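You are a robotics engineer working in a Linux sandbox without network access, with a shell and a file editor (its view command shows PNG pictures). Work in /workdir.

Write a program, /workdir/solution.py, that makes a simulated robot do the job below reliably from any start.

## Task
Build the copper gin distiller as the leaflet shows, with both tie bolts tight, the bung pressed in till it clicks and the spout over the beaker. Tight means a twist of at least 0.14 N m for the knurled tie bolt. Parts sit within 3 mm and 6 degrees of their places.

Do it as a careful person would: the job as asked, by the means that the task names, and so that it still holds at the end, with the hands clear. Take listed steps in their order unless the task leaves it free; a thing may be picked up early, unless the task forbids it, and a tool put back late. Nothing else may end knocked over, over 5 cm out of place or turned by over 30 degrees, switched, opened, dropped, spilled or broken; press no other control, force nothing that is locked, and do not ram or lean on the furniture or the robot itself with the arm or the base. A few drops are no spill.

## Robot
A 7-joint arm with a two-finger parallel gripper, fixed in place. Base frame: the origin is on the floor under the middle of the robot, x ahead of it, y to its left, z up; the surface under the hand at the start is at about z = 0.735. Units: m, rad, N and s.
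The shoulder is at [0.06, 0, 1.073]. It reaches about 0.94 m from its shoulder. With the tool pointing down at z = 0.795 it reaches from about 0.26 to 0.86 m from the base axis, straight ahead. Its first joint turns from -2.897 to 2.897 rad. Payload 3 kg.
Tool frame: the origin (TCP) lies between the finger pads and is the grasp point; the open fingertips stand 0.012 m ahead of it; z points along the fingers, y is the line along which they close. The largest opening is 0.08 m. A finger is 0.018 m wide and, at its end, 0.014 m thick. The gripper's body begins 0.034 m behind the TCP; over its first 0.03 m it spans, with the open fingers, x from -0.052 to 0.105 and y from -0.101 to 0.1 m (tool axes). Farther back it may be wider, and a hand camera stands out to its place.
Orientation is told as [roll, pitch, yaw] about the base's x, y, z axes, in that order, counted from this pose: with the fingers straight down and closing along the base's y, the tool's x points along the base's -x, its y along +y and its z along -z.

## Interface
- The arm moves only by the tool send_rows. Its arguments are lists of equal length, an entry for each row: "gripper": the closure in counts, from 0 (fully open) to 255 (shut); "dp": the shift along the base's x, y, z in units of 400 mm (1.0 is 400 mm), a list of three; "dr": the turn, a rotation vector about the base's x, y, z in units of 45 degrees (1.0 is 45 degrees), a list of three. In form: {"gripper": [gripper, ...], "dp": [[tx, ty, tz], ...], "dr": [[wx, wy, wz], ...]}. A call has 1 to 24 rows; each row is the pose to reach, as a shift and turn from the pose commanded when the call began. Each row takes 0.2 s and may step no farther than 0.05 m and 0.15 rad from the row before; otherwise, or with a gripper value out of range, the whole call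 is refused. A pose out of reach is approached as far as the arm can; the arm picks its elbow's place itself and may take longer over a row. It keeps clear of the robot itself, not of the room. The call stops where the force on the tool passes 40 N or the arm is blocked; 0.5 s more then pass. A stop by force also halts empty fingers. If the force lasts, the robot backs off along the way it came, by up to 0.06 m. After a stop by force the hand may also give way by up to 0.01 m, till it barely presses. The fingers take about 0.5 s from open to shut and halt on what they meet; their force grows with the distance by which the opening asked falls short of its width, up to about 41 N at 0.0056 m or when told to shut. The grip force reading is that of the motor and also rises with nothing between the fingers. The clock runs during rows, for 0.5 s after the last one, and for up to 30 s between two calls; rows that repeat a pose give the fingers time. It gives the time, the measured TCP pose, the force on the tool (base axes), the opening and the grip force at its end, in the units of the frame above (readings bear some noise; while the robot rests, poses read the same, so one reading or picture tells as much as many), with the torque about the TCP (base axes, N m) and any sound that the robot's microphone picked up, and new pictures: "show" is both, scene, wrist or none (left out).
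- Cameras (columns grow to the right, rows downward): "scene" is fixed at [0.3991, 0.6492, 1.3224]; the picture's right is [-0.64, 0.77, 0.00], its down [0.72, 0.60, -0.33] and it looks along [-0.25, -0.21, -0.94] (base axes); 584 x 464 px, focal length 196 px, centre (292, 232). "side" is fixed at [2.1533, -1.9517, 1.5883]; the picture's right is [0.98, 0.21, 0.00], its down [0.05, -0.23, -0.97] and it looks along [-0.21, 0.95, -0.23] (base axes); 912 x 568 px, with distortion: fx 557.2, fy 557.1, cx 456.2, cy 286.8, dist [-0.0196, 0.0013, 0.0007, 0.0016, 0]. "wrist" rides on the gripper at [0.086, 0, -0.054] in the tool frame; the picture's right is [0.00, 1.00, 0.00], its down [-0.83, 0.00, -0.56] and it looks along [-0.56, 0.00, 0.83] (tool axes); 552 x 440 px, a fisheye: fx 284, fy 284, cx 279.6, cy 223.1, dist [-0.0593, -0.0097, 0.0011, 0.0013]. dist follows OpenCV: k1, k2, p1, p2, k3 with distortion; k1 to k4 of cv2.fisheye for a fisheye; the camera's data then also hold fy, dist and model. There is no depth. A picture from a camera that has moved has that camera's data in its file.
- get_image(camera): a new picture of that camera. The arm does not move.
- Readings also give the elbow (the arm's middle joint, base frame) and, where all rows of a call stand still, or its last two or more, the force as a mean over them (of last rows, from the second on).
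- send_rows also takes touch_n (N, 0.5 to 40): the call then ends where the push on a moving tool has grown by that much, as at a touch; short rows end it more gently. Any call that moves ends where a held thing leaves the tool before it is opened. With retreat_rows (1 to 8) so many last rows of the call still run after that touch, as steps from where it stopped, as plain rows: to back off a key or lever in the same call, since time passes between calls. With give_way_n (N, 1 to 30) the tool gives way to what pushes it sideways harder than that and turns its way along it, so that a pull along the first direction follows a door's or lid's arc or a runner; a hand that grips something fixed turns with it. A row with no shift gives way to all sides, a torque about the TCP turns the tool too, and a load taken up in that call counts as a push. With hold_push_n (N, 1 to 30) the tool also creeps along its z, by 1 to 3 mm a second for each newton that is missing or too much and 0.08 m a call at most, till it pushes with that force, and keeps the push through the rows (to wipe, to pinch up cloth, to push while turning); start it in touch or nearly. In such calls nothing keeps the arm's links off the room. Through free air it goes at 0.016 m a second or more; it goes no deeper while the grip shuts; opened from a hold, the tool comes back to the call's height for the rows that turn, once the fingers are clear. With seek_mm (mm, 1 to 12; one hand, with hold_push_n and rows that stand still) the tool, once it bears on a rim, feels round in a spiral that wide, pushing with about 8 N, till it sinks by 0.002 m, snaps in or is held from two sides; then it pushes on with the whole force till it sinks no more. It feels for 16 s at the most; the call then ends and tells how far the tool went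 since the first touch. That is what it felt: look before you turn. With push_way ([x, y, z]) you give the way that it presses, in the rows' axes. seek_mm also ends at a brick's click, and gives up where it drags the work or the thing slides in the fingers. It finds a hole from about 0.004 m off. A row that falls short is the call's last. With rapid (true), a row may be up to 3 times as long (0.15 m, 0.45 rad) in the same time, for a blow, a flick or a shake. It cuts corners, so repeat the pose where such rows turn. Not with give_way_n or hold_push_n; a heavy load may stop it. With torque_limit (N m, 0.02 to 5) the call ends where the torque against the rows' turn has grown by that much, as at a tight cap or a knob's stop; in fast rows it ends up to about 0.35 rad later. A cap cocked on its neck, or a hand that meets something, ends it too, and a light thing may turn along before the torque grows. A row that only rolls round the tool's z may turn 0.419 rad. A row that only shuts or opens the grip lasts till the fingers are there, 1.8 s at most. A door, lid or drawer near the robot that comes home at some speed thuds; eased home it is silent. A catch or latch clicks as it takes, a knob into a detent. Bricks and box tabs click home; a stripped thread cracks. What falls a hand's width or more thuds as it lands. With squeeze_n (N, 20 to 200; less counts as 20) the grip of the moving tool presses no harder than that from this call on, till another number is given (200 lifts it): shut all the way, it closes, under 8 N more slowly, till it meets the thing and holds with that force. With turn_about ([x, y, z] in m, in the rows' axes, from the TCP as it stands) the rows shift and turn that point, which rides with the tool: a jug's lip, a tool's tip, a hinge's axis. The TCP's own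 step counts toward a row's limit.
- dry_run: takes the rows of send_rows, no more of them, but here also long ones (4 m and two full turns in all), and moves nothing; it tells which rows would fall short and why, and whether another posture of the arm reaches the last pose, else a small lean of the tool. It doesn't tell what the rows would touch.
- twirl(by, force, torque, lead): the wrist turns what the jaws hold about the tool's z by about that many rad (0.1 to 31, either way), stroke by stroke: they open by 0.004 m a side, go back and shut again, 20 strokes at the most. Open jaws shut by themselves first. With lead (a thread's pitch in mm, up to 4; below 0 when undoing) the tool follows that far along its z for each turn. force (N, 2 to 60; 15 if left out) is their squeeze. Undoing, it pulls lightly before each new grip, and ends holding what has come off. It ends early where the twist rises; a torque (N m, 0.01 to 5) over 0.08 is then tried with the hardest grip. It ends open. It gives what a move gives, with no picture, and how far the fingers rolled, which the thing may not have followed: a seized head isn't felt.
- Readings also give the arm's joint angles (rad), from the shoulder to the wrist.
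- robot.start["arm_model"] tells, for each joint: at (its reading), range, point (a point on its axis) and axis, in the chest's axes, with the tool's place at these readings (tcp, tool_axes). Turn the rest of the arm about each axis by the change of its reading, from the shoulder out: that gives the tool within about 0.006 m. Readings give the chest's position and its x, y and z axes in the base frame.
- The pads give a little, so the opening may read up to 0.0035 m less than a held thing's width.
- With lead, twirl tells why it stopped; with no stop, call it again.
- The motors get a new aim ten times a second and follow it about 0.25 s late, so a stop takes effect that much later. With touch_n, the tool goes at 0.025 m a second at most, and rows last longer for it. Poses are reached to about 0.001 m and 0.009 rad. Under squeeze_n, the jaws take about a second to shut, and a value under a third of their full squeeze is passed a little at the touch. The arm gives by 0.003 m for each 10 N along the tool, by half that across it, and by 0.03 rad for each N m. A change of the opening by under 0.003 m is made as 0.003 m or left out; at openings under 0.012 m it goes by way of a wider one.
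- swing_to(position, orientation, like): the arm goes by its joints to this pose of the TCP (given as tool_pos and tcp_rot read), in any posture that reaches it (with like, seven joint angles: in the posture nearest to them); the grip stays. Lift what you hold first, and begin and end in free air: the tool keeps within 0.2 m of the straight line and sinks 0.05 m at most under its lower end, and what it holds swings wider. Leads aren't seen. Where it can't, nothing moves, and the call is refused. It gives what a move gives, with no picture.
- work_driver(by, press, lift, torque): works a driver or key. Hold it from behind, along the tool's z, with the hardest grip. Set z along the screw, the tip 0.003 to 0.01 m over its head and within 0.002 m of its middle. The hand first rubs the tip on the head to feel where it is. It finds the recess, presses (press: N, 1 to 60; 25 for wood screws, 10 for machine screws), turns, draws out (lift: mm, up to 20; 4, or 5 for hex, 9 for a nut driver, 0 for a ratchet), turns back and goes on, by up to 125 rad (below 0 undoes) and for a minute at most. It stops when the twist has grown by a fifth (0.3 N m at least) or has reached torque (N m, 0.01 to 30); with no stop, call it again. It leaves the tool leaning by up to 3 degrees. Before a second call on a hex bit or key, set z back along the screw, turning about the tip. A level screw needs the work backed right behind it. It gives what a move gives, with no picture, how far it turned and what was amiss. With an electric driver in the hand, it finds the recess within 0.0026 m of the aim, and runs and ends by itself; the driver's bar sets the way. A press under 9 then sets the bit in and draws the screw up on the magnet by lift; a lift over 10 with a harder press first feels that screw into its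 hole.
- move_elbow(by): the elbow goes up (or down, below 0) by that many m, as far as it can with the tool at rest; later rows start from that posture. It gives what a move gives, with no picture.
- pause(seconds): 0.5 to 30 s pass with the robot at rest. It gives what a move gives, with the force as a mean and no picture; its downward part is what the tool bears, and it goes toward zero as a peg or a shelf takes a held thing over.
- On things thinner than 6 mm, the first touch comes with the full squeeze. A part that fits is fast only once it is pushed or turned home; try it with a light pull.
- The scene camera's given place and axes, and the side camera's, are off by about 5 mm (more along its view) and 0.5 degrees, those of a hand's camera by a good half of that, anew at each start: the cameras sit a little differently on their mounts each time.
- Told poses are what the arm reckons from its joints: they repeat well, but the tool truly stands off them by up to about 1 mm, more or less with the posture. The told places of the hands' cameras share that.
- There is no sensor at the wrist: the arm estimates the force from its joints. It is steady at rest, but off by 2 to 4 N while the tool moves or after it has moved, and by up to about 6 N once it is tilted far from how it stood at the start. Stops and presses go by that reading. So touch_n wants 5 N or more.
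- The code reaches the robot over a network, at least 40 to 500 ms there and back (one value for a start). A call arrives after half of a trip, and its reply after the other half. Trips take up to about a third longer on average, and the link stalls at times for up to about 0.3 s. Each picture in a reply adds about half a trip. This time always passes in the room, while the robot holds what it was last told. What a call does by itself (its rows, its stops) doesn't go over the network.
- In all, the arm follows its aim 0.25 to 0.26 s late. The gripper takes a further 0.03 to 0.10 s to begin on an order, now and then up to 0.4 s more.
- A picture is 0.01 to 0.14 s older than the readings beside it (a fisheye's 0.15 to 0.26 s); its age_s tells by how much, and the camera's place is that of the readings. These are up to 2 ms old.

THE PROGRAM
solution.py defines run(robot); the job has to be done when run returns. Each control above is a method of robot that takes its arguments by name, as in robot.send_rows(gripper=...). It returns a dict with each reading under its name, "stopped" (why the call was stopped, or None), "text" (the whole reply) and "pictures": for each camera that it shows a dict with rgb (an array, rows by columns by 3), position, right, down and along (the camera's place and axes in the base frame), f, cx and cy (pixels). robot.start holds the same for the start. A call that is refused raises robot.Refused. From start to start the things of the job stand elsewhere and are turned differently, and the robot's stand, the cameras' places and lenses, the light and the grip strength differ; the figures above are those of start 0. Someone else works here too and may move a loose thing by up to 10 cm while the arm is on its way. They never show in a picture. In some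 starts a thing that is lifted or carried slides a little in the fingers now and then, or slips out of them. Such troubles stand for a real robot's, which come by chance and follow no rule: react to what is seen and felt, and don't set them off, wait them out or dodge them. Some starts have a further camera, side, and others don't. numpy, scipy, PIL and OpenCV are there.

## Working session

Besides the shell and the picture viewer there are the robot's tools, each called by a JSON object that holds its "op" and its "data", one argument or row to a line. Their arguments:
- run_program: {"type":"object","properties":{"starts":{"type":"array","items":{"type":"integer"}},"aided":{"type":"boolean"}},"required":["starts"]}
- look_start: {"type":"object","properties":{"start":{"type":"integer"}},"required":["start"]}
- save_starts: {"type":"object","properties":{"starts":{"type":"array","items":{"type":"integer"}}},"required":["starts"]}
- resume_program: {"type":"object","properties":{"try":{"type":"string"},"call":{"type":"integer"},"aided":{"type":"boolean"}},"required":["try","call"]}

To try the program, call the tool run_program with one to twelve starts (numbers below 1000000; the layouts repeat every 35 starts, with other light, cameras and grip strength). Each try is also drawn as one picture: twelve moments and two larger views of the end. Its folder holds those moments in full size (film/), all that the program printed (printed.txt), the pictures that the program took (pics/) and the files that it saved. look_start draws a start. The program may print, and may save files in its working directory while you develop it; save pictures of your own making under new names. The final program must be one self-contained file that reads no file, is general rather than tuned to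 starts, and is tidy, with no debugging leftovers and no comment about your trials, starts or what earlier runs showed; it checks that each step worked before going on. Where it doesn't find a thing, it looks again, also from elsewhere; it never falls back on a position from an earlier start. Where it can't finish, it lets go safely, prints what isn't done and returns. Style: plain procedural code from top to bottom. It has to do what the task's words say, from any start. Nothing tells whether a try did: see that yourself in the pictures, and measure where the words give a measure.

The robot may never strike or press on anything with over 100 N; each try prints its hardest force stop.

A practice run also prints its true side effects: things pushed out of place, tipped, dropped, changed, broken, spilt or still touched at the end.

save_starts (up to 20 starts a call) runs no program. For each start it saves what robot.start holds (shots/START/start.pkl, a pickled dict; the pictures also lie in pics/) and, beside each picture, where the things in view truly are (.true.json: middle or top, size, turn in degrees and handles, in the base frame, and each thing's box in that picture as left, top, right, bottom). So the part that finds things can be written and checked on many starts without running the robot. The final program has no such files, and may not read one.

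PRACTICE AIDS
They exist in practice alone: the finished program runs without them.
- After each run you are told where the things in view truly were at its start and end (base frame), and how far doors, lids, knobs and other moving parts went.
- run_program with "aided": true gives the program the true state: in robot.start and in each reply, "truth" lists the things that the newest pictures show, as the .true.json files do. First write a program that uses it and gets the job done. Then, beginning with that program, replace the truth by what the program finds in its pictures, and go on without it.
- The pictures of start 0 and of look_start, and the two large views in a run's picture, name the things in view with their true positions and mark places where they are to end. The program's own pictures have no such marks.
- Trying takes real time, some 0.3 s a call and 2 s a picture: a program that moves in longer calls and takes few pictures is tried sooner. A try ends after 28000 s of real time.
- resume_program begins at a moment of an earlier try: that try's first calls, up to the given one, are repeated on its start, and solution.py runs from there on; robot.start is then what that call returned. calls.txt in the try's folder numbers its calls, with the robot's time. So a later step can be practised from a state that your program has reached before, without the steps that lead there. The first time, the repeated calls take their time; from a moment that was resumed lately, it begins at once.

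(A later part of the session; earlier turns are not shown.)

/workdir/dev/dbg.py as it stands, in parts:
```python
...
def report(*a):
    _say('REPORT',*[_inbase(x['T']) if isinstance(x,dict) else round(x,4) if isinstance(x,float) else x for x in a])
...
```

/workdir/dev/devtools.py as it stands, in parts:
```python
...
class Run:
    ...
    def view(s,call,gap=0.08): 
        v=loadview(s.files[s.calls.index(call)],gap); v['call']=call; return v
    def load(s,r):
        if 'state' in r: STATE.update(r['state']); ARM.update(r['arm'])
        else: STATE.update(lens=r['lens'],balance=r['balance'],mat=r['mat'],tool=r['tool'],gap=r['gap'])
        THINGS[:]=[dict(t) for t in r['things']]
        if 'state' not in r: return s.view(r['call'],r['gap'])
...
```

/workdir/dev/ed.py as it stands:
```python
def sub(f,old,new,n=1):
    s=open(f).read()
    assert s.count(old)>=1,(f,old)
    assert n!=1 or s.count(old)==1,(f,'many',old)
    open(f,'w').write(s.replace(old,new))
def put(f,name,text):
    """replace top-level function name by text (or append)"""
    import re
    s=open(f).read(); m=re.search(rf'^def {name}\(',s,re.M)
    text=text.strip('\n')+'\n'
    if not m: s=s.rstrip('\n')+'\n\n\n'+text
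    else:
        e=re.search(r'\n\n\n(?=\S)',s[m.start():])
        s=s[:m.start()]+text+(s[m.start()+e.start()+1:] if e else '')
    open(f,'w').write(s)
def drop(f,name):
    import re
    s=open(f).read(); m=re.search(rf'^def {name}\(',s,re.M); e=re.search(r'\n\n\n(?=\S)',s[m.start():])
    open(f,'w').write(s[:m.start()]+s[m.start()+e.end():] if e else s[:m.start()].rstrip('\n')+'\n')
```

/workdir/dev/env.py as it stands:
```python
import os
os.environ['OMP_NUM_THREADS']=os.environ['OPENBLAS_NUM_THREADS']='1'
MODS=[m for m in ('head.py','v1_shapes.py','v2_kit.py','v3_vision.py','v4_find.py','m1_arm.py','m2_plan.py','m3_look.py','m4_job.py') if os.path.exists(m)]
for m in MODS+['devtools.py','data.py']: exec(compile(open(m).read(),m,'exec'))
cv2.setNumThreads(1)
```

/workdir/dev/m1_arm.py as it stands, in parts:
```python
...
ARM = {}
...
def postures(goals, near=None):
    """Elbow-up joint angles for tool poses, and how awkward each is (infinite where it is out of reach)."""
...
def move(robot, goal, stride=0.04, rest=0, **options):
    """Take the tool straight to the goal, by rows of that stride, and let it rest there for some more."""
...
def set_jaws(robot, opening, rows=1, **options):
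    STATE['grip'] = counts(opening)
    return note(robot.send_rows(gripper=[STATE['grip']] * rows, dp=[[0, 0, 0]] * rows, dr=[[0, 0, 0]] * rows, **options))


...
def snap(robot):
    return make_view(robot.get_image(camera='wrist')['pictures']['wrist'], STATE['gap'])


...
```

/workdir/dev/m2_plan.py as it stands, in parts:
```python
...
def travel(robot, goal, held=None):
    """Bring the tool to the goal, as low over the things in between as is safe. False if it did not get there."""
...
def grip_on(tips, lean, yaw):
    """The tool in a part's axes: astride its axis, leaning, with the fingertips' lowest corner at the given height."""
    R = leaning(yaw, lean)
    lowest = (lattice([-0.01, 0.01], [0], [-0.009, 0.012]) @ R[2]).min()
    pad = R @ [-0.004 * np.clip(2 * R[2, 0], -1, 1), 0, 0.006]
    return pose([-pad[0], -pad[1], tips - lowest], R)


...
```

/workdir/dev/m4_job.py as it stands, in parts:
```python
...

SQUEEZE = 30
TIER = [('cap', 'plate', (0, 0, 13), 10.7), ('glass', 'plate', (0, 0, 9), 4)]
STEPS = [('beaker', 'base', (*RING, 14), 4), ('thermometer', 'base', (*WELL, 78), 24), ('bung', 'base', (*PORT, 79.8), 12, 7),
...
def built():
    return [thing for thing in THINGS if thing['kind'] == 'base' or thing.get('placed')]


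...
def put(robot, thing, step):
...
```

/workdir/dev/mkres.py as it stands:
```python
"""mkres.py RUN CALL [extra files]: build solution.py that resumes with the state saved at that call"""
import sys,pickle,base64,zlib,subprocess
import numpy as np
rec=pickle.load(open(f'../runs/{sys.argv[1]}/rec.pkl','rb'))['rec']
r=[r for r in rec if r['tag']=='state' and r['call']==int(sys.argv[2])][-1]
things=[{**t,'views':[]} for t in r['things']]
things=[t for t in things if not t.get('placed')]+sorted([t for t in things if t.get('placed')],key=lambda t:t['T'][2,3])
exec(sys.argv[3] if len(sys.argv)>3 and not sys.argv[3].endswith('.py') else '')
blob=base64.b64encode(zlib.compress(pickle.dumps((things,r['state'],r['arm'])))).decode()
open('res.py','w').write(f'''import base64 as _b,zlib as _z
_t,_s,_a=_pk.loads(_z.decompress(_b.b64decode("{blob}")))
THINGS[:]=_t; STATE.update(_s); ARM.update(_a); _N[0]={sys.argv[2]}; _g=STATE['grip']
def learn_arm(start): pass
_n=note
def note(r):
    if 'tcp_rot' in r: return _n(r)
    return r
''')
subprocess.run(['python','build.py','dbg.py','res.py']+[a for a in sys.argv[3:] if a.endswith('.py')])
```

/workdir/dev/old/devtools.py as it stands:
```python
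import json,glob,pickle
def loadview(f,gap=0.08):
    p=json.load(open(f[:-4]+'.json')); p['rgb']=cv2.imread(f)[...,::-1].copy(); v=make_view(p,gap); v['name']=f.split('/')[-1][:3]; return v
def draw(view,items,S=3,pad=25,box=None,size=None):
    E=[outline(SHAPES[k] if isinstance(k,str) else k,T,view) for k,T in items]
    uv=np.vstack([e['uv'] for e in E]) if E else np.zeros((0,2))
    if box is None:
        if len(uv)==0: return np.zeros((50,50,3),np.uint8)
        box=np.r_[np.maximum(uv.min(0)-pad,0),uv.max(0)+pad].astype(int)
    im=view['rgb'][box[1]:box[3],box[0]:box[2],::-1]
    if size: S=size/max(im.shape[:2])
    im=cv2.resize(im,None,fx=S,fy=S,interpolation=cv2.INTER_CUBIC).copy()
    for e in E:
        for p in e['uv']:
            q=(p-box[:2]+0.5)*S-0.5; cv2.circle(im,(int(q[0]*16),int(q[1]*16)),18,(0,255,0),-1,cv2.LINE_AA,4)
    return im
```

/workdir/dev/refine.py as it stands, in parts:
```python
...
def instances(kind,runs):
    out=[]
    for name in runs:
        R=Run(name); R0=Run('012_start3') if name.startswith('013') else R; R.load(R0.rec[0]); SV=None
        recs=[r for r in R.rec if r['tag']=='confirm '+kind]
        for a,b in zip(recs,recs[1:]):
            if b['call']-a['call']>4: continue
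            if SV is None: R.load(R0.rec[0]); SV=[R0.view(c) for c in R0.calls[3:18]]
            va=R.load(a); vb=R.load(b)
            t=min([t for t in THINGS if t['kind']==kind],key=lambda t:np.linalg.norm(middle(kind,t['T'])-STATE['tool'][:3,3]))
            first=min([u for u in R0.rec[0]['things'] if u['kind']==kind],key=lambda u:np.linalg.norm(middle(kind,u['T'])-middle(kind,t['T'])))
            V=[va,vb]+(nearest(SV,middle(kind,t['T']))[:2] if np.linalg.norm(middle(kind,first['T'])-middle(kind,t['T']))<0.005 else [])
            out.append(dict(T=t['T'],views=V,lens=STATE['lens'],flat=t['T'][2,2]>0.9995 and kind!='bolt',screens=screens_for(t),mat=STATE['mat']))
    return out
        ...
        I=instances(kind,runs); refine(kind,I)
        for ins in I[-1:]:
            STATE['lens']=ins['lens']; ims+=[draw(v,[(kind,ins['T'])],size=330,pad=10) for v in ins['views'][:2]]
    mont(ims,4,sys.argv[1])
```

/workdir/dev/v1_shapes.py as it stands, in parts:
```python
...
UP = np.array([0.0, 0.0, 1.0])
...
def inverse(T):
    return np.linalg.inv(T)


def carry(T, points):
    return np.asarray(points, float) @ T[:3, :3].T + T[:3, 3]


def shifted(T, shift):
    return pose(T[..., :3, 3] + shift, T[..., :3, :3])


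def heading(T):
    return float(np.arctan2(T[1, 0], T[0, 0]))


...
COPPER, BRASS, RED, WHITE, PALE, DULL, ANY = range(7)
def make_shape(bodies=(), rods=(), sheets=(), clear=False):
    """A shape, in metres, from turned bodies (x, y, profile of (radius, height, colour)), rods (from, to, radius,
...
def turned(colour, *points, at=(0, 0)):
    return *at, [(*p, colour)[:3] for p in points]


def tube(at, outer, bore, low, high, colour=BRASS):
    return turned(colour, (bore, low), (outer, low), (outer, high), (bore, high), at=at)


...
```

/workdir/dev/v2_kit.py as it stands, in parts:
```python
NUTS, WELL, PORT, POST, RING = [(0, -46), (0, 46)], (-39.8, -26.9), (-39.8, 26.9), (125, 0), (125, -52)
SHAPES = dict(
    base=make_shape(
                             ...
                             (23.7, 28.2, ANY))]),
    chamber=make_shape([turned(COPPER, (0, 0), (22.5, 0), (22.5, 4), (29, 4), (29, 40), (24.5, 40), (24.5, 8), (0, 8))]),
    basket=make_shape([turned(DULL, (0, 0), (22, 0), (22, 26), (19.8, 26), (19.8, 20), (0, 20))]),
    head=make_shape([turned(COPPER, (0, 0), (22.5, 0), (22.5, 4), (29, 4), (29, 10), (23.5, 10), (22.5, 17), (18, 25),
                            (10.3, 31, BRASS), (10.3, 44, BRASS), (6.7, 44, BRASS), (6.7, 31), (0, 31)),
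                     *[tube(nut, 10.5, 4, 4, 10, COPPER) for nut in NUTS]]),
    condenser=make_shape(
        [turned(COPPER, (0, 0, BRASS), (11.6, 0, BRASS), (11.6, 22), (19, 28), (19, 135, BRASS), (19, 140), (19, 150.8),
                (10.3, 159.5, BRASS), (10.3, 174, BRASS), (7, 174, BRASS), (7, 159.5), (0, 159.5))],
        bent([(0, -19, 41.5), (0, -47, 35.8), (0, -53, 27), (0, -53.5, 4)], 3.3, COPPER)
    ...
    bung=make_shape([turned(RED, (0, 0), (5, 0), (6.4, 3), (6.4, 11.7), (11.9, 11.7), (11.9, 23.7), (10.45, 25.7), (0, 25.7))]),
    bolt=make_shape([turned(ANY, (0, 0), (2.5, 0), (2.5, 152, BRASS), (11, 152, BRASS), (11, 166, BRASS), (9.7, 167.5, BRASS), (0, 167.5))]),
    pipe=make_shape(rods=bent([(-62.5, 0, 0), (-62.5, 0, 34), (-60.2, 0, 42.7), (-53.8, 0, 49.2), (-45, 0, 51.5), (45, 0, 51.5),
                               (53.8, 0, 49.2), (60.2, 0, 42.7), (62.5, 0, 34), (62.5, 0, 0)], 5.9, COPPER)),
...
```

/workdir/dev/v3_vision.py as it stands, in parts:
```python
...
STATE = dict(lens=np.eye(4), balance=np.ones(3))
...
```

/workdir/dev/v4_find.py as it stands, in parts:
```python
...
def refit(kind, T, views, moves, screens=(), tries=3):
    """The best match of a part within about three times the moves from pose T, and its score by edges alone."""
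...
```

```bash
cd /workdir/dev && grep -v "still d" ../runs/015_start3/log.txt | sed "s/, /,/g; s/twirl {[^}]*}/twirl/" | cut -c1-330 | head -90
```

```text
[446 733s] REPORT bolt at 0.432 [0.5,-47.8,86.7] tilt 0.3
[447 736s]    send_rows {'touch_n': 8} F [1.7,0.3,0.7] M [-0.12,0.33,0.01] gap 0.0329  
[448 736s] REPORT bolt at 0.3997 [0.3,-48.0,86.4] tilt 0.3
[450 746s]    twirl F [0.4,0.5,1.0] M [-0.02,0.06,0.0] gap 0.0347 {'fingers rolled': 1.292,'strokes': 2} 
[450 746s] 1.14 0.9997 [[0.624,-0.158,0.827,-89.0],[0.527,0.24,0.914,-144.0]]
[452 756s]    twirl F [0.7,1.9,2.0] M [-0.13,0.17,0.05] gap 0.035 {'fingers rolled': 1.292,'strokes': 2} 
[452 756s] 1.14 1.0006 [[0.624,-0.158,0.827,-89.0],[0.527,0.24,0.914,142.0]]
[454 766s]    twirl F [1.0,1.9,0.6] M [-0.24,0.16,0.08] gap 0.0347 {'fingers rolled': 1.292,'strokes': 2} 
[454 766s] 1.13 1.0001 [[0.624,-0.158,0.827,-89.0],[0.527,0.24,0.913,67.0]]
[456 768s] REPORT bolt at 0.4097 [0.2,-48.1,86.0] tilt 0.3
[456 768s] [[0.527,0.24,0.913,67.0]]
[458 778s]    twirl F [0.5,1.5,1.3] M [0.01,0.07,0.01] gap 0.035 {'fingers rolled': 1.292,'strokes': 2} 
[458 778s] 1.14 0.9997 [[0.624,-0.158,0.827,-89.0],[0.527,0.24,0.913,-7.0]]
[460 788s]    twirl F [0.1,0.7,1.5] M [-0.07,-0.17,0.08] gap 0.0347 {'fingers rolled': 1.292,'strokes': 2} 
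[460 788s] 1.13 0.9999 [[0.624,-0.158,0.827,-89.0],[0.526,0.24,0.913,-81.0]]
[462 798s]    twirl F [-0.3,1.3,0.8] M [-0.14,0.15,-0.04] gap 0.035 {'fingers rolled': 1.292,'strokes': 2} 
[462 798s] 1.14 0.9995 [[0.624,-0.158,0.827,-89.0],[0.526,0.24,0.913,-156.0]]
[464 800s] REPORT bolt at 0.3977 [-0.1,-48.2,85.6] tilt 0.3
[464 800s] [[0.526,0.24,0.913,-156.0]]
[466 810s]    twirl F [-0.4,1.3,1.3] M [0.01,0.09,0.0] gap 0.0347 {'fingers rolled': 1.292,'strokes': 2} 
[466 810s] 1.14 0.9992 [[0.624,-0.158,0.827,-89.0],[0.526,0.24,0.913,129.0]]
[468 820s]    twirl F [0.3,0.8,1.2] M [-0.15,0.21,0.14] gap 0.035 {'fingers rolled': 1.292,'strokes': 2} 
[468 820s] 1.14 0.9991 [[0.624,-0.158,0.827,-89.0],[0.526,0.24,0.912,54.0]]
[470 830s]    twirl F [0.1,-0.2,2.0] M [0.06,0.08,0.01] gap 0.0347 {'fingers rolled': 1.292,'strokes': 2} 
[470 830s] 1.14 0.999 [[0.624,-0.158,0.827,-89.0],[0.526,0.24,0.912,-21.0]]
[472 832s] REPORT bolt at 0.372 [-0.3,-48.5,85.2] tilt 0.3
[472 832s] [[0.526,0.24,0.912,-21.0]]
[474 842s]    twirl F [-0.1,0.2,0.2] M [0.02,0.22,-0.01] gap 0.035 {'fingers rolled': 1.292,'strokes': 2} 
[474 842s] 1.14 0.9988 [[0.624,-0.158,0.827,-89.0],[0.526,0.24,0.912,-95.0]]
[476 852s]    twirl F [0.5,1.5,0.5] M [-0.22,0.05,0.03] gap 0.0347 {'fingers rolled': 1.292,'strokes': 2} 
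[476 852s] 1.13 0.9988 [[0.624,-0.158,0.827,-89.0],[0.526,0.24,0.912,-170.0]]
[478 863s]    twirl F [0.5,1.3,2.2] M [-0.12,0.1,0.15] gap 0.035 {'fingers rolled': 1.292,'strokes': 2} 
[478 863s] 1.14 0.999 [[0.624,-0.158,0.827,-89.0],[0.526,0.24,0.912,115.0]]
[480 865s] REPORT bolt at 0.4078 [-0.4,-48.6,84.7] tilt 0.3
[480 865s] [[0.526,0.24,0.912,115.0]]
[482 874s]    twirl F [0.2,0.4,0.4] M [-0.02,0.02,-0.11] gap 0.0347 {'fingers rolled': 1.292,'strokes': 2} 
[482 874s] 1.14 0.9975 [[0.624,-0.158,0.827,-89.0],[0.525,0.24,0.911,39.0]]
[484 884s]    twirl F [0.3,2.0,1.0] M [-0.21,0.08,0.0] gap 0.035 {'fingers rolled': 1.292,'strokes': 2} 
[484 884s] 1.14 0.9975 [[0.624,-0.158,0.827,-89.0],[0.525,0.24,0.911,-36.0]]
[486 894s]    twirl F [-0.3,0.4,1.0] M [-0.07,-0.11,0.1] gap 0.0347 {'fingers rolled': 1.292,'strokes': 2} 
[486 894s] 1.14 0.998 [[0.624,-0.158,0.827,-89.0],[0.525,0.24,0.911,-111.0]]
[488 896s] REPORT bolt at 0.4063 [-0.6,-48.7,84.5] tilt 0.3
[488 896s] [[0.525,0.24,0.911,-111.0]]
[490 906s]    twirl F [-0.3,0.0,0.5] M [0.11,-0.06,0.08] gap 0.035 {'fingers rolled': 1.292,'strokes': 2} 
[490 906s] 1.14 0.9974 [[0.624,-0.158,0.827,-89.0],[0.525,0.24,0.911,175.0]]
[492 916s]    twirl F [1.4,1.5,1.6] M [-0.24,0.21,-0.08] gap 0.0347 {'fingers rolled': 1.292,'strokes': 2} 
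[492 916s] 1.14 0.9974 [[0.624,-0.158,0.827,-89.0],[0.525,0.24,0.91,99.0]]
[494 927s]    twirl F [0.2,1.4,1.7] M [-0.18,-0.01,-0.01] gap 0.035 {'fingers rolled': 1.292,'strokes': 2} 
[494 927s] 1.14 0.9978 [[0.624,-0.158,0.827,-89.0],[0.525,0.24,0.91,24.0]]
[496 929s] REPORT bolt at 0.4056 [-0.9,-49.0,83.7] tilt 0.3
[496 929s] [[0.525,0.24,0.91,24.0]]
[498 939s]    twirl F [-1.5,1.0,1.2] M [0.04,-0.12,0.1] gap 0.0347 {'fingers rolled': 1.292,'strokes': 2} 
[498 939s] 1.14 0.997 [[0.624,-0.158,0.827,-89.0],[0.524,0.24,0.91,-51.0]]
[500 949s]    twirl F [0.2,0.0,1.6] M [0.01,0.03,-0.09] gap 0.035 {'fingers rolled': 1.292,'strokes': 2} 
[500 949s] 1.13 0.9971 [[0.624,-0.158,0.827,-89.0],[0.524,0.24,0.91,-126.0]]
[502 959s]    twirl F [-0.8,0.5,-0.3] M [-0.02,-0.11,0.02] gap 0.0347 {'fingers rolled': 1.292,'strokes': 2} 
[502 959s] 1.15 0.9964 [[0.624,-0.158,0.827,-89.0],[0.524,0.24,0.91,159.0]]
[504 961s] REPORT bolt at 0.4218 [-1.3,-49.3,83.1] tilt 0.3
[504 961s] [[0.524,0.24,0.91,159.0]]
[506 971s]    twirl F [-1.4,0.0,1.8] M [-0.06,-0.11,-0.02] gap 0.035 {'fingers rolled': 1.292,'strokes': 2} 
[506 971s] 1.13 0.9961 [[0.624,-0.158,0.827,-89.0],[0.524,0.24,0.909,85.0]]
[508 982s]    twirl F [-0.2,0.5,0.7] M [-0.11,-0.06,-0.04] gap 0.0347 {'fingers rolled': 1.292,'strokes': 2} 
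[508 982s] 1.14 0.997 [[0.624,-0.158,0.827,-89.0],[0.524,0.24,0.909,8.0]]
[510 992s]    twirl F [0.3,1.8,1.8] M [-0.01,-0.06,-0.04] gap 0.035 {'fingers rolled': 1.292,'strokes': 2} 
[510 992s] 1.14 0.9959 [[0.624,-0.158,0.827,-89.0],[0.523,0.24,0.909,-67.0]]
[512 994s] REPORT bolt at 0.4023 [-1.7,-49.5,82.7] tilt 0.3
[512 994s] [[0.523,0.24,0.909,-67.0]]
[512 994s] END cpu 6.03447204
```

```bash
cd /workdir/dev
python - <<'EOF'
s=open('refine.py').read()
s=s.replace("R=Run(name); R.load(R.rec[0]); SV=None","R=Run(name); R0=Run('012_start3') if name.startswith('013') else R; R.load(R0.rec[0]); SV=None")
s=s.replace("R.load(R.rec[0]); SV=[R.view(c) for c in R.calls[3:18]]","R.load(R0.rec[0]); SV=[R0.view(c) for c in R0.calls[3:18]]").replace("for u in R.rec[0]['things']","for u in R0.rec[0]['things']")
s=s.replace("for ins in I[:1]+I[-1:]:","for ins in I[-1:]:").replace("size=380","size=330")
open('refine.py','w').write(s)
EOF
python refine.py m1.png 012_start0,012_start5,012_start3,013_start3 bolt head chamber basket condenser; python - <<'EOF'
exec(open('/workdir/dev/env.py').read())
R=Run('013_start3'); print(len(R.files),len(R.calls),R.calls[:3])
EOF
```

```text
bolt 2 rms 0.3 (0.00?,0.00?) (2.61?,-0.00?) (2.88,152.00?) (11.35,151.52?) (11.13,165.87?) (9.36,168.12?) (0.00?,167.50?)
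head 1 rms 0.28 (0.00?,0.00?) (22.50?,0.00?) (22.50?,4.00?) (28.76,4.02?) (28.94,10.13?) (23.77,10.08?) (22.50?,17.00?) (18.00?,25.00?) (10.49,30.95?) (10.50,44.19?) (7.41,44.23?) (6.83,30.98?) (0.00?,31.00?) (4.35,4.07?) (10.45,4.00?) (10.41,9.99?) (4.39,9.96?) (4.31,3.99?) (10.51,4.02?) (10.53,10.09?) (3.95,9.82?)
chamber 3 rms 0.3 (0.00?,0.00?) (22.50?,0.00?) (22.50?,4.00?) (28.90,3.84) (29.08,40.16) (24.76,40.15) (23.94,7.66?) (0.00?,8.00?)
basket 1 rms 0.28 (0.00?,0.00?) (21.90,0.03?) (22.37,26.12) (20.28,26.01) (19.89,19.94?) (0.00?,20.00?)
condenser 2 rms 0.37 (0.00?,0.00?) (11.40,0.09?) (11.60?,22.00?) (18.80,27.95?) (19.29,134.75) (18.82,139.95?) (19.00,151.41) (10.46,159.57?) (10.51,173.71) (7.54,173.83) (6.88?,159.44?) (0.00?,159.50?)
40 40 [346, 349, 356]
```

View /workdir/dev/m1.png

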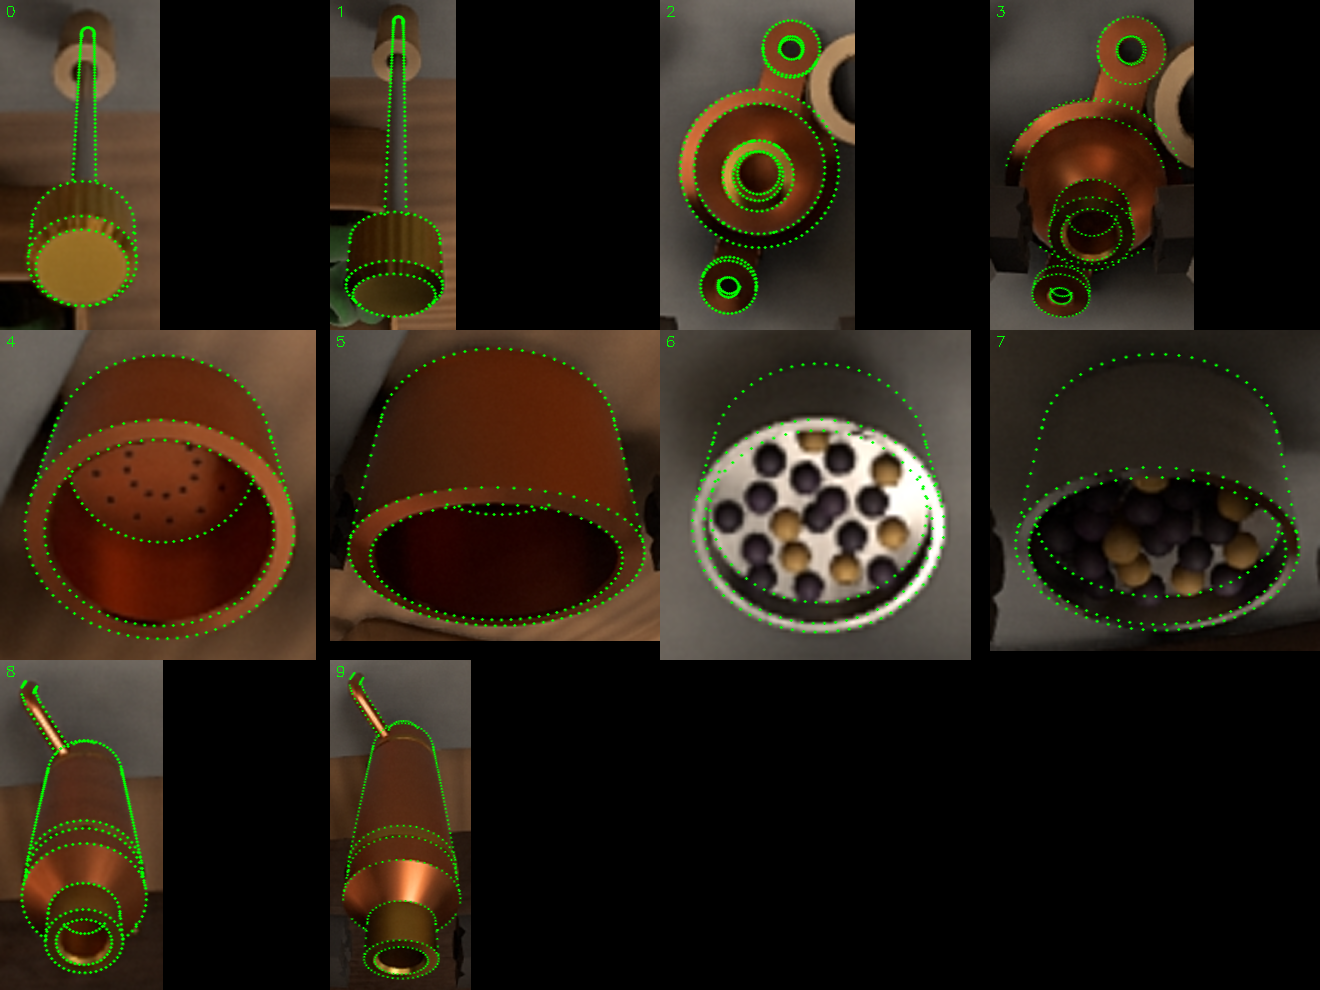

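```bash
cd /workdir/dev && cat > e1.py <<'EOF'
from ed import *
f='v2_kit.py'
sub(f,"(29, 40), (24.5, 40), (24.5, 8)","(29, 40.1), (24.7, 40.1), (24.5, 8)")
sub(f,"(22, 0), (22, 26), (19.8, 26), (19.8, 20)","(22, 0), (22.2, 26), (20.2, 26), (20, 20)")
sub(f,"(10.3, 31, BRASS), (10.3, 44, BRASS), (6.7, 44, BRASS), (6.7, 31)","(10.5, 31, BRASS), (10.5, 44, BRASS), (7.3, 44, BRASS), (7, 31)")
sub(f,"tube(nut, 10.5, 4, 4, 10, COPPER)","tube(nut, 10.5, 4.2, 4, 10, COPPER)")
sub(f,"(19, 150.8),","(19, 151.2),")
sub(f,"(10.3, 159.5, BRASS), (10.3, 174, BRASS), (7, 174, BRASS), (7, 159.5)","(10.5, 159.5, BRASS), (10.5, 174, BRASS), (7.4, 174, BRASS), (7, 159.5)")
sub(f,"    bolt=make_shape([turned(ANY, (0, 0), (2.5, 0), (2.5, 152, BRASS), (11, 152, BRASS), (11, 166, BRASS), (9.7, 167.5, BRASS), (0, 167.5))]),\n",
"""    bolt=make_shape([turned(ANY, (0, 0), (2.6, 0), (2.8, 152, BRASS), *KNOB)]),
    knob=make_shape([turned(BRASS, (0, 152), *KNOB)]),
    tip=make_shape([turned(DULL, (0, 0), (2.4, 0), (2.5, 12), (2.3, 14), (0, 22))]),
""")
sub(f,"SHAPES = dict(","KNOB = [(11.25, 152, BRASS), (11.2, 166, BRASS), (9.4, 168, BRASS), (0, 168)]\nSHAPES = dict(")
put('m4_job.py','tighten','''
def tighten(robot, bolt):
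    """Turn a bolt down by its knob, with the fingers swinging to either side of the line that keeps them off the dome."""
    def astride(roll, rise=0.0):
        return shifted(grip_on(0.1595, 0, yaw - roll), carry(bolt['T'], [0, 0, 0.16]) + (rise - 0.16) * UP)
    options = []
    for yaw in heading(built()[0]['T']) + np.array([0.5, -0.5]) * np.pi:
        tools = np.array([astride(roll) for roll in (-0.8, 0, 0.8)])
        q, awkward = postures(tools)
        options.append((awkward.sum() + 0.1 * np.abs(q[1] - STATE['q']).max() + 9 * (np.ptp(q[:, 6]) > 2), yaw))
    yaw = min(options)[1]
    set_jaws(robot, 0.034)
    if not travel(robot, astride(0, 0.04)):
        return False
    for rise in [0.025] + [0] * 12:
        views = []
        for roll in (0.75, -0.75):
            move(robot, astride(roll, rise), 0.01, 2)
            views.append(snap(robot))
        score, bolt['T'] = refit('knob', bolt['T'], views, np.diag([0.001, 0.001, 0.0015, 0, 0, 0]))
        report('knob', score, bolt)
        if score < 0.3:
            return False
        if move(robot, astride(-0.75), 0.005, 1, touch_n=8)['stopped']:
            return False
        if rise:
            continue
        reply = note(robot.twirl(by=12, force=15, torque=0.2, lead=1.0))
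        report('twirl', reply['text'][-250:], heading(inverse(astride(0)) @ STATE['tool']), (STATE['tool'] - astride(0))[2, 3])
        bolt['T'] = shifted(bolt['T'], -0.001 * reply['fingers rolled'] / (2 * np.pi) * UP)
        if reply['fingers rolled'] < 11:
            STATE['n'] = STATE.get('n', 0) + 1
            if STATE['n'] == 3:
                break
    move(robot, shifted(STATE['tool'], 0.04 * UP), 0.01)
    return True
''')
EOF
python e1.py; cat > x1.py <<'EOF'
def _run(robot):
    set_jaws(robot,0.032)
    bolt=min([t for t in built() if t['kind']=='bolt'],key=lambda t:t['T'][0,3])
    report(tighten(robot,bolt))
EOF
python mkres.py 013_start3 440 x1.py
```

```text
1321 lines
```

{"op": "resume_program", "data": {
  "try": "013_start3",
  "call": 440,
  "aided": true
}}

```text
start 3: the program ran to its end; ended at 1003 s after 47 calls; force stops 0; side effects: none; picture: runs/016_start3/film.png
truly, at the start (base frame, m): bubble plate middle [0.608, 0.385, 0.763], turned -90.0 degrees; bubble cap middle [0.521, 0.457, 0.752], turned -35.0 degrees; sight glass middle [0.556, 0.638, 0.756], turned -122.0 degrees; bubble plate middle [0.518, 0.385, 0.763], turned -90.0 degrees; bubble cap middle [0.591, 0.566, 0.752], turned -149.0 degrees; sight glass middle [0.52, 0.525, 0.758], turned -176.0 degrees; bubble plate middle [0.318, 0.526, 0.753], turned 37.0 degrees; bubble cap middle [0.428, 0.465, 0.752], turned -90.0 degrees; sight glass middle [0.428, 0.545, 0.758], turned -90.0 degrees; botanical chamber middle [0.69, -0.029, 0.755], turned 97.0 degrees; botanical basket middle [0.424, 0.209, 0.757], turned -10.0 degrees; distiller head middle [0.554, -0.153, 0.766], turned -169.0 degrees; condenser middle [0.43, -0.228, 0.831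], turned -150.0 degrees; swan neck pipe middle [0.448, -0.065, 0.773], turned -90.0 degrees; dial thermometer middle [0.568, -0.304, 0.753], turned 60.0 degrees; receiving beaker middle [0.44, 0.041, 0.771], turned -84.0 degrees
truly, at the end (base frame, m): bubble plate middle [0.745, 0.168, 0.748], turned 50.0 degrees; bubble cap middle [0.573, 0.24, 0.849], turned -40.0 degrees; sight glass middle [0.463, 0.356, 0.771], turned 139.0 degrees; bubble plate middle [0.572, 0.241, 0.84], turned -128.0 degrees; bubble cap middle [0.464, 0.353, 0.757], turned 138.0 degrees; sight glass middle [1.106, -0.191, 0.762], turned -45.0 degrees; bubble plate middle [0.504, 0.407, 0.761], turned -133.0 degrees; bubble cap middle [0.695, 0.18, 0.746], turned -81.0 degrees; sight glass middle [0.592, 0.237, 0.851], turned -56.0 degrees; botanical chamber middle [0.451, 0.305, 0.764], turned -76.0 degrees; distiller head middle [0.506, 0.198, 0.96], turned -25.0 degrees; condenser middle [0.43, -0.228, 0.831], turned -150.0 degrees; swan neck pipe middle [0.448, -0.065, 0.773], turned -90.0 degrees; dial thermometer middle [0.547, 0.281, 0.84], turned 173.0 degrees; receiving beaker middle [0.52, 0.117, 0.785], turned 26.0 degrees; knurled tie bolt middle [0.624, -0.158, 0.827], turned -89.0 degrees
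```

```bash
cd /workdir/dev && grep -v "still d\|touch_n\|^chest\|^elbow\|^joint\|^finger_" ../runs/016_start3/log.txt | sed "s/, /,/g; s/twirl {[^}]*}/twirl/" | cut -c1-330 | head -70
```

```text
[449 734s] REPORT knob 0.6413 [0.9,-46.5,85.3] tilt 0.2
[454 744s] REPORT knob 0.5491 [0.8,-46.6,85.2] tilt 0.2
[456 815s]    twirl F [-0.7,2.0,0.6] M [-0.15,-0.11,-0.09] gap 0.0794 {'heard': 'thud,thud','fingers rolled': 11.362,'strokes': 5} 
[456 815s] REPORT twirl .0
heard: thud,thud
fingers rolled: 11.362
strokes: 5 -1.9915 0.0063
[457 821s]    send_rows {} F [0.9,1.4,1.8] M [-0.11,0.12,0.03] gap 0.0343 {'out of reach,approached as far as the arm can': 'row 11 (row 11: joint 7 at its end (1 is at the shoulder); short by 0.0 m and 0.087 rad)'} 
[460 822s] REPORT knob 0.5501 [-0.2,-46.2,84.1] tilt 0.2
[462 871s]    twirl F [-0.4,1.0,0.6] M [-0.14,-0.05,-0.1] gap 0.0347 {'fingers rolled': 12.008,'strokes': 5} 
[462 871s] REPORT twirl 347
fingers rolled: 12.008
strokes: 5 -1.3135 -0.0015
[463 873s]    send_rows {} F [-0.8,-0.3,1.3] M [0.1,-0.16,-0.14] gap 0.0347 {'out of reach,approached as far as the arm can': 'row 6 (row 6: joint 2,7 at its end (1 is at the shoulder); short by 0.001 m and 0.157 rad)'} 
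[466 875s] REPORT knob 0.5669 [-1.2,-45.5,82.9] tilt 0.2
[468 924s]    twirl F [-2.0,0.6,1.8] M [-0.08,-0.4,0.08] gap 0.0347 {'fingers rolled': 12.008,'strokes': 5} 
[468 924s] REPORT twirl 347
fingers rolled: 12.008
strokes: 5 -1.3145 -0.002
[469 926s]    send_rows {} F [-0.1,0.2,1.8] M [0.04,0.02,0.13] gap 0.0347 {'out of reach,approached as far as the arm can': 'row 6 (row 6: joint 2,7 at its end (1 is at the shoulder); short by 0.001 m and 0.157 rad)'} 
[472 928s] REPORT knob 0.5514 [-1.1,-45.5,81.0] tilt 0.2
[474 961s]    twirl F [-0.8,1.3,0.3] M [-0.23,-0.13,-0.02] gap 0.0347 {'fingers rolled': 3.299,'strokes': 4} the twist at the wrist rose to the torque asked for
[474 961s] REPORT twirl 76,0.853,1.18,-1.267]
fingers rolled: 3.299
strokes: 4
stopped: the twist at the wrist rose to the torque asked for 1.9887 -0.0009
[478 968s] REPORT knob 0.5448 [-0.2,-46.9,79.3] tilt 0.2
[480 981s]    twirl F [0.1,0.9,-0.3] M [-0.06,-0.02,-0.1] gap 0.0347 {'fingers rolled': 0.035,'strokes': 2} the twist at the wrist rose to the torque asked for
[480 981s] REPORT twirl 244,0.15,0.876,-3.341]
fingers rolled: 0.035
strokes: 2
stopped: the twist at the wrist rose to the torque asked for -0.5675 -0.0001
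[484 988s] REPORT knob 0.5536 [-0.4,-46.8,79.3] tilt 0.2
[486 1001s]    twirl F [-1.0,0.7,0.1] M [0.02,-0.14,0.07] gap 0.0347 {'fingers rolled': 0.035,'strokes': 2} the twist at the wrist rose to the torque asked for
[486 1001s] REPORT twirl 44,0.131,0.873,-3.318]
fingers rolled: 0.035
strokes: 2
stopped: the twist at the wrist rose to the torque asked for -0.5585 0.0006
[487 1003s] REPORT True
[487 1003s] END cpu 3.499954587
```

```bash
cd /workdir/dev && cat > e1.py <<'EOF'
from ed import *
put('m4_job.py','tighten','''
def tighten(robot, bolt):
    """Turn a bolt down in short strokes, so that the fingers never come between its knob and the dome."""
    def astride(roll, rise=0.0):
        return shifted(grip_on(0.159, 0, yaw - roll), carry(bolt['T'], [0, 0, 0.16]) + (rise - 0.16) * UP)

    def find_knob(rise):
        views = []
        for roll in (STROKE / 2, -STROKE / 2):
            move(robot, astride(roll, rise), 0.01, 2)
            views.append(snap(robot))
        score, bolt['T'] = refit('knob', bolt['T'], views, np.diag([0.001, 0.001, 0.0015, 0, 0, 0]))
        report('knob', score, bolt)
        return score > 0.3 and not move(robot, astride(-STROKE / 2), 0.005, 1, touch_n=8)['stopped']
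    options = []
    for yaw in heading(built()[0]['T']) + np.array([0.5, -0.5]) * np.pi:
        q, awkward = postures([astride(0)])
        options.append((awkward[0] + abs(q[0, 6] - ARM['limits'][6].mean()), yaw))
    yaw, tight = min(options)[1], 0
    set_jaws(robot, 0.035)
    if not travel(robot, astride(0, 0.04)) or not find_knob(0.025):
        return False
    for stroke in range(48):
        if stroke % 8 == 0 and not find_knob(0):
            break
        move(robot, astride(-STROKE / 2), 0.01, 2)
        reply = note(robot.twirl(by=STROKE, force=15, torque=TWIST[tight], lead=PITCH * 1000))
        bolt['T'] = shifted(bolt['T'], -PITCH * reply['fingers rolled'] / (2 * np.pi) * UP)
        if 'torque asked' in (reply['stopped'] or ''):
            tight += 1
            report(TWIST[tight - 1], reply['fingers rolled'], heading(inverse(astride(0)) @ STATE['tool']), [t['yaw'] for t in reply['truth'] if 'bolt' in t['name']])
            if tight == len(TWIST):
                break
    find_knob(0)
    move(robot, shifted(STATE['tool'], 0.04 * UP), 0.01)
    return tight > 1
''')
sub('m4_job.py',"SQUEEZE = 30\n","SQUEEZE, STROKE, PITCH, TWIST = 30, 1.4, 0.001, (0.1, 0.14, 0.2, 0.2, 0.25, 0.3, 0.36, 0.45, 0.6)\n")
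EOF
python e1.py; python mkres.py 013_start3 440 x1.py
```

```text
1321 lines
```

{"op": "resume_program", "data": {
  "try": "013_start3",
  "call": 440,
  "aided": true
}}

```text
start 3: the program ran to its end; ended at 1316 s after 143 calls; force stops 0; side effects: none; picture: runs/017_start3/film.png
truly, at the start (base frame, m): bubble plate middle [0.608, 0.385, 0.763], turned -90.0 degrees; bubble cap middle [0.521, 0.457, 0.752], turned -35.0 degrees; sight glass middle [0.556, 0.638, 0.756], turned -122.0 degrees; bubble plate middle [0.518, 0.385, 0.763], turned -90.0 degrees; bubble cap middle [0.591, 0.566, 0.752], turned -149.0 degrees; sight glass middle [0.52, 0.525, 0.758], turned -176.0 degrees; bubble plate middle [0.318, 0.526, 0.753], turned 37.0 degrees; bubble cap middle [0.428, 0.465, 0.752], turned -90.0 degrees; sight glass middle [0.428, 0.545, 0.758], turned -90.0 degrees; botanical chamber middle [0.69, -0.029, 0.755], turned 97.0 degrees; botanical basket middle [0.424, 0.209, 0.757], turned -10.0 degrees; distiller head middle [0.554, -0.153, 0.766], turned -169.0 degrees; condenser middle [0.43, -0.228, 0.831], turned -150.0 degrees; swan neck pipe middle [0.448, -0.065, 0.773], turned -90.0 degrees; dial thermometer middle [0.568, -0.304, 0.753], turned 60.0 degrees; receiving beaker middle [0.44, 0.041, 0.771], turned -84.0 degrees
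truly, at the end (base frame, m): bubble plate middle [0.573, 0.24, 0.873], turned -105.0 degrees; sight glass middle [0.573, 0.239, 0.917], turned -172.0 degrees; bubble plate middle [0.573, 0.24, 0.84], turned -128.0 degrees; sight glass middle [0.573, 0.239, 0.851], turned 103.0 degrees; bubble plate middle [0.573, 0.239, 0.906], turned 5.0 degrees; sight glass middle [0.573, 0.24, 0.884], turned -100.0 degrees; botanical chamber middle [0.574, 0.239, 0.947], turned 105.0 degrees; distiller head middle [0.565, 0.24, 0.993], turned 90.0 degrees; condenser middle [0.43, -0.228, 0.831], turned -150.0 degrees; swan neck pipe middle [0.448, -0.065, 0.773], turned -90.0 degrees; dial thermometer middle [0.546, 0.28, 0.84], turned 176.0 degrees; receiving beaker middle [0.519, 0.115, 0.785], turned 26.0 degrees; knurled tie bolt middle [0.624, -0.158, 0.827], turned -89.0 degrees; knurled tie bolt middle [0.527, 0.24, 0.904], turned 76.0 degrees; filler bung middle [0.6, 0.279, 0.836], turned -76.0 degrees; distiller boiler middle [0.572, 0.193, 0.8], turned -91.0 degrees
```

```bash
cd /workdir/dev && grep -v "still d\|touch_n\|'strokes': 2} $" ../runs/017_start3/log.txt | sed "s/, /,/g; s/twirl {[^}]*}/twirl/" | cut -c1-250 | head -50; grep -c "'strokes': 2} $" ../runs/017_start3/log.txt
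```

```text
[450 740s] REPORT knob 0.6064 [0.7,-46.6,85.2] tilt 0.2
[455 749s] REPORT knob 0.6384 [0.6,-46.7,85.4] tilt 0.2
[476 838s] REPORT knob 0.625 [0.8,-46.8,83.6] tilt 0.2
[497 927s] REPORT knob 0.6752 [0.7,-47.0,82.0] tilt 0.2
[518 1017s] REPORT knob 0.6224 [0.8,-47.2,80.3] tilt 0.2
[539 1106s] REPORT knob 0.6058 [0.7,-47.0,78.3] tilt 0.2
[560 1200s] REPORT knob 0.6203 [0.8,-46.9,76.5] tilt 0.2
[569 1249s]    twirl F [-0.1,0.8,0.1] M [0.01,0.11,-0.05] gap 0.0347 {'fingers rolled': 0.209,'strokes': 2} the twist at the wrist rose to the torque asked for
[569 1249s] REPORT 0.1 0.209 -0.4309 [-89.0,76.0]
[571 1262s]    twirl F [0.2,2.5,-0.2] M [-0.14,0.1,0.01] gap 0.035 {'fingers rolled': 0.192,'strokes': 2} the twist at the wrist rose to the torque asked for
[571 1262s] REPORT 0.14 0.192 -0.3979 [-89.0,78.0]
[573 1276s]    twirl F [-0.8,1.3,1.8] M [-0.08,-0.06,-0.16] gap 0.035 {'fingers rolled': 0.314,'strokes': 2} the twist at the wrist rose to the torque asked for
[573 1276s] REPORT 0.2 0.314 -0.3169 [-89.0,77.0]
[575 1291s]    twirl F [-1.1,0.9,0.5] M [-0.02,-0.09,-0.09] gap 0.0347 {'fingers rolled': 0.681,'strokes': 2} the twist at the wrist rose to the torque asked for
[575 1291s] REPORT 0.2 0.681 0.0511 [-89.0,76.0]
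[577 1307s]    twirl F [0.6,2.1,0.0] M [-0.31,0.25,0.31] gap 0.0347 {'fingers rolled': 0.681,'strokes': 2} the twist at the wrist rose to the torque asked for
[577 1307s] REPORT 0.25 0.681 0.0861 [-89.0,76.0]
[581 1313s] REPORT knob 0.6681 [0.6,-47.0,75.9] tilt 0.2
[583 1316s] REPORT True
[583 1316s] END cpu 4.898755215
43
```

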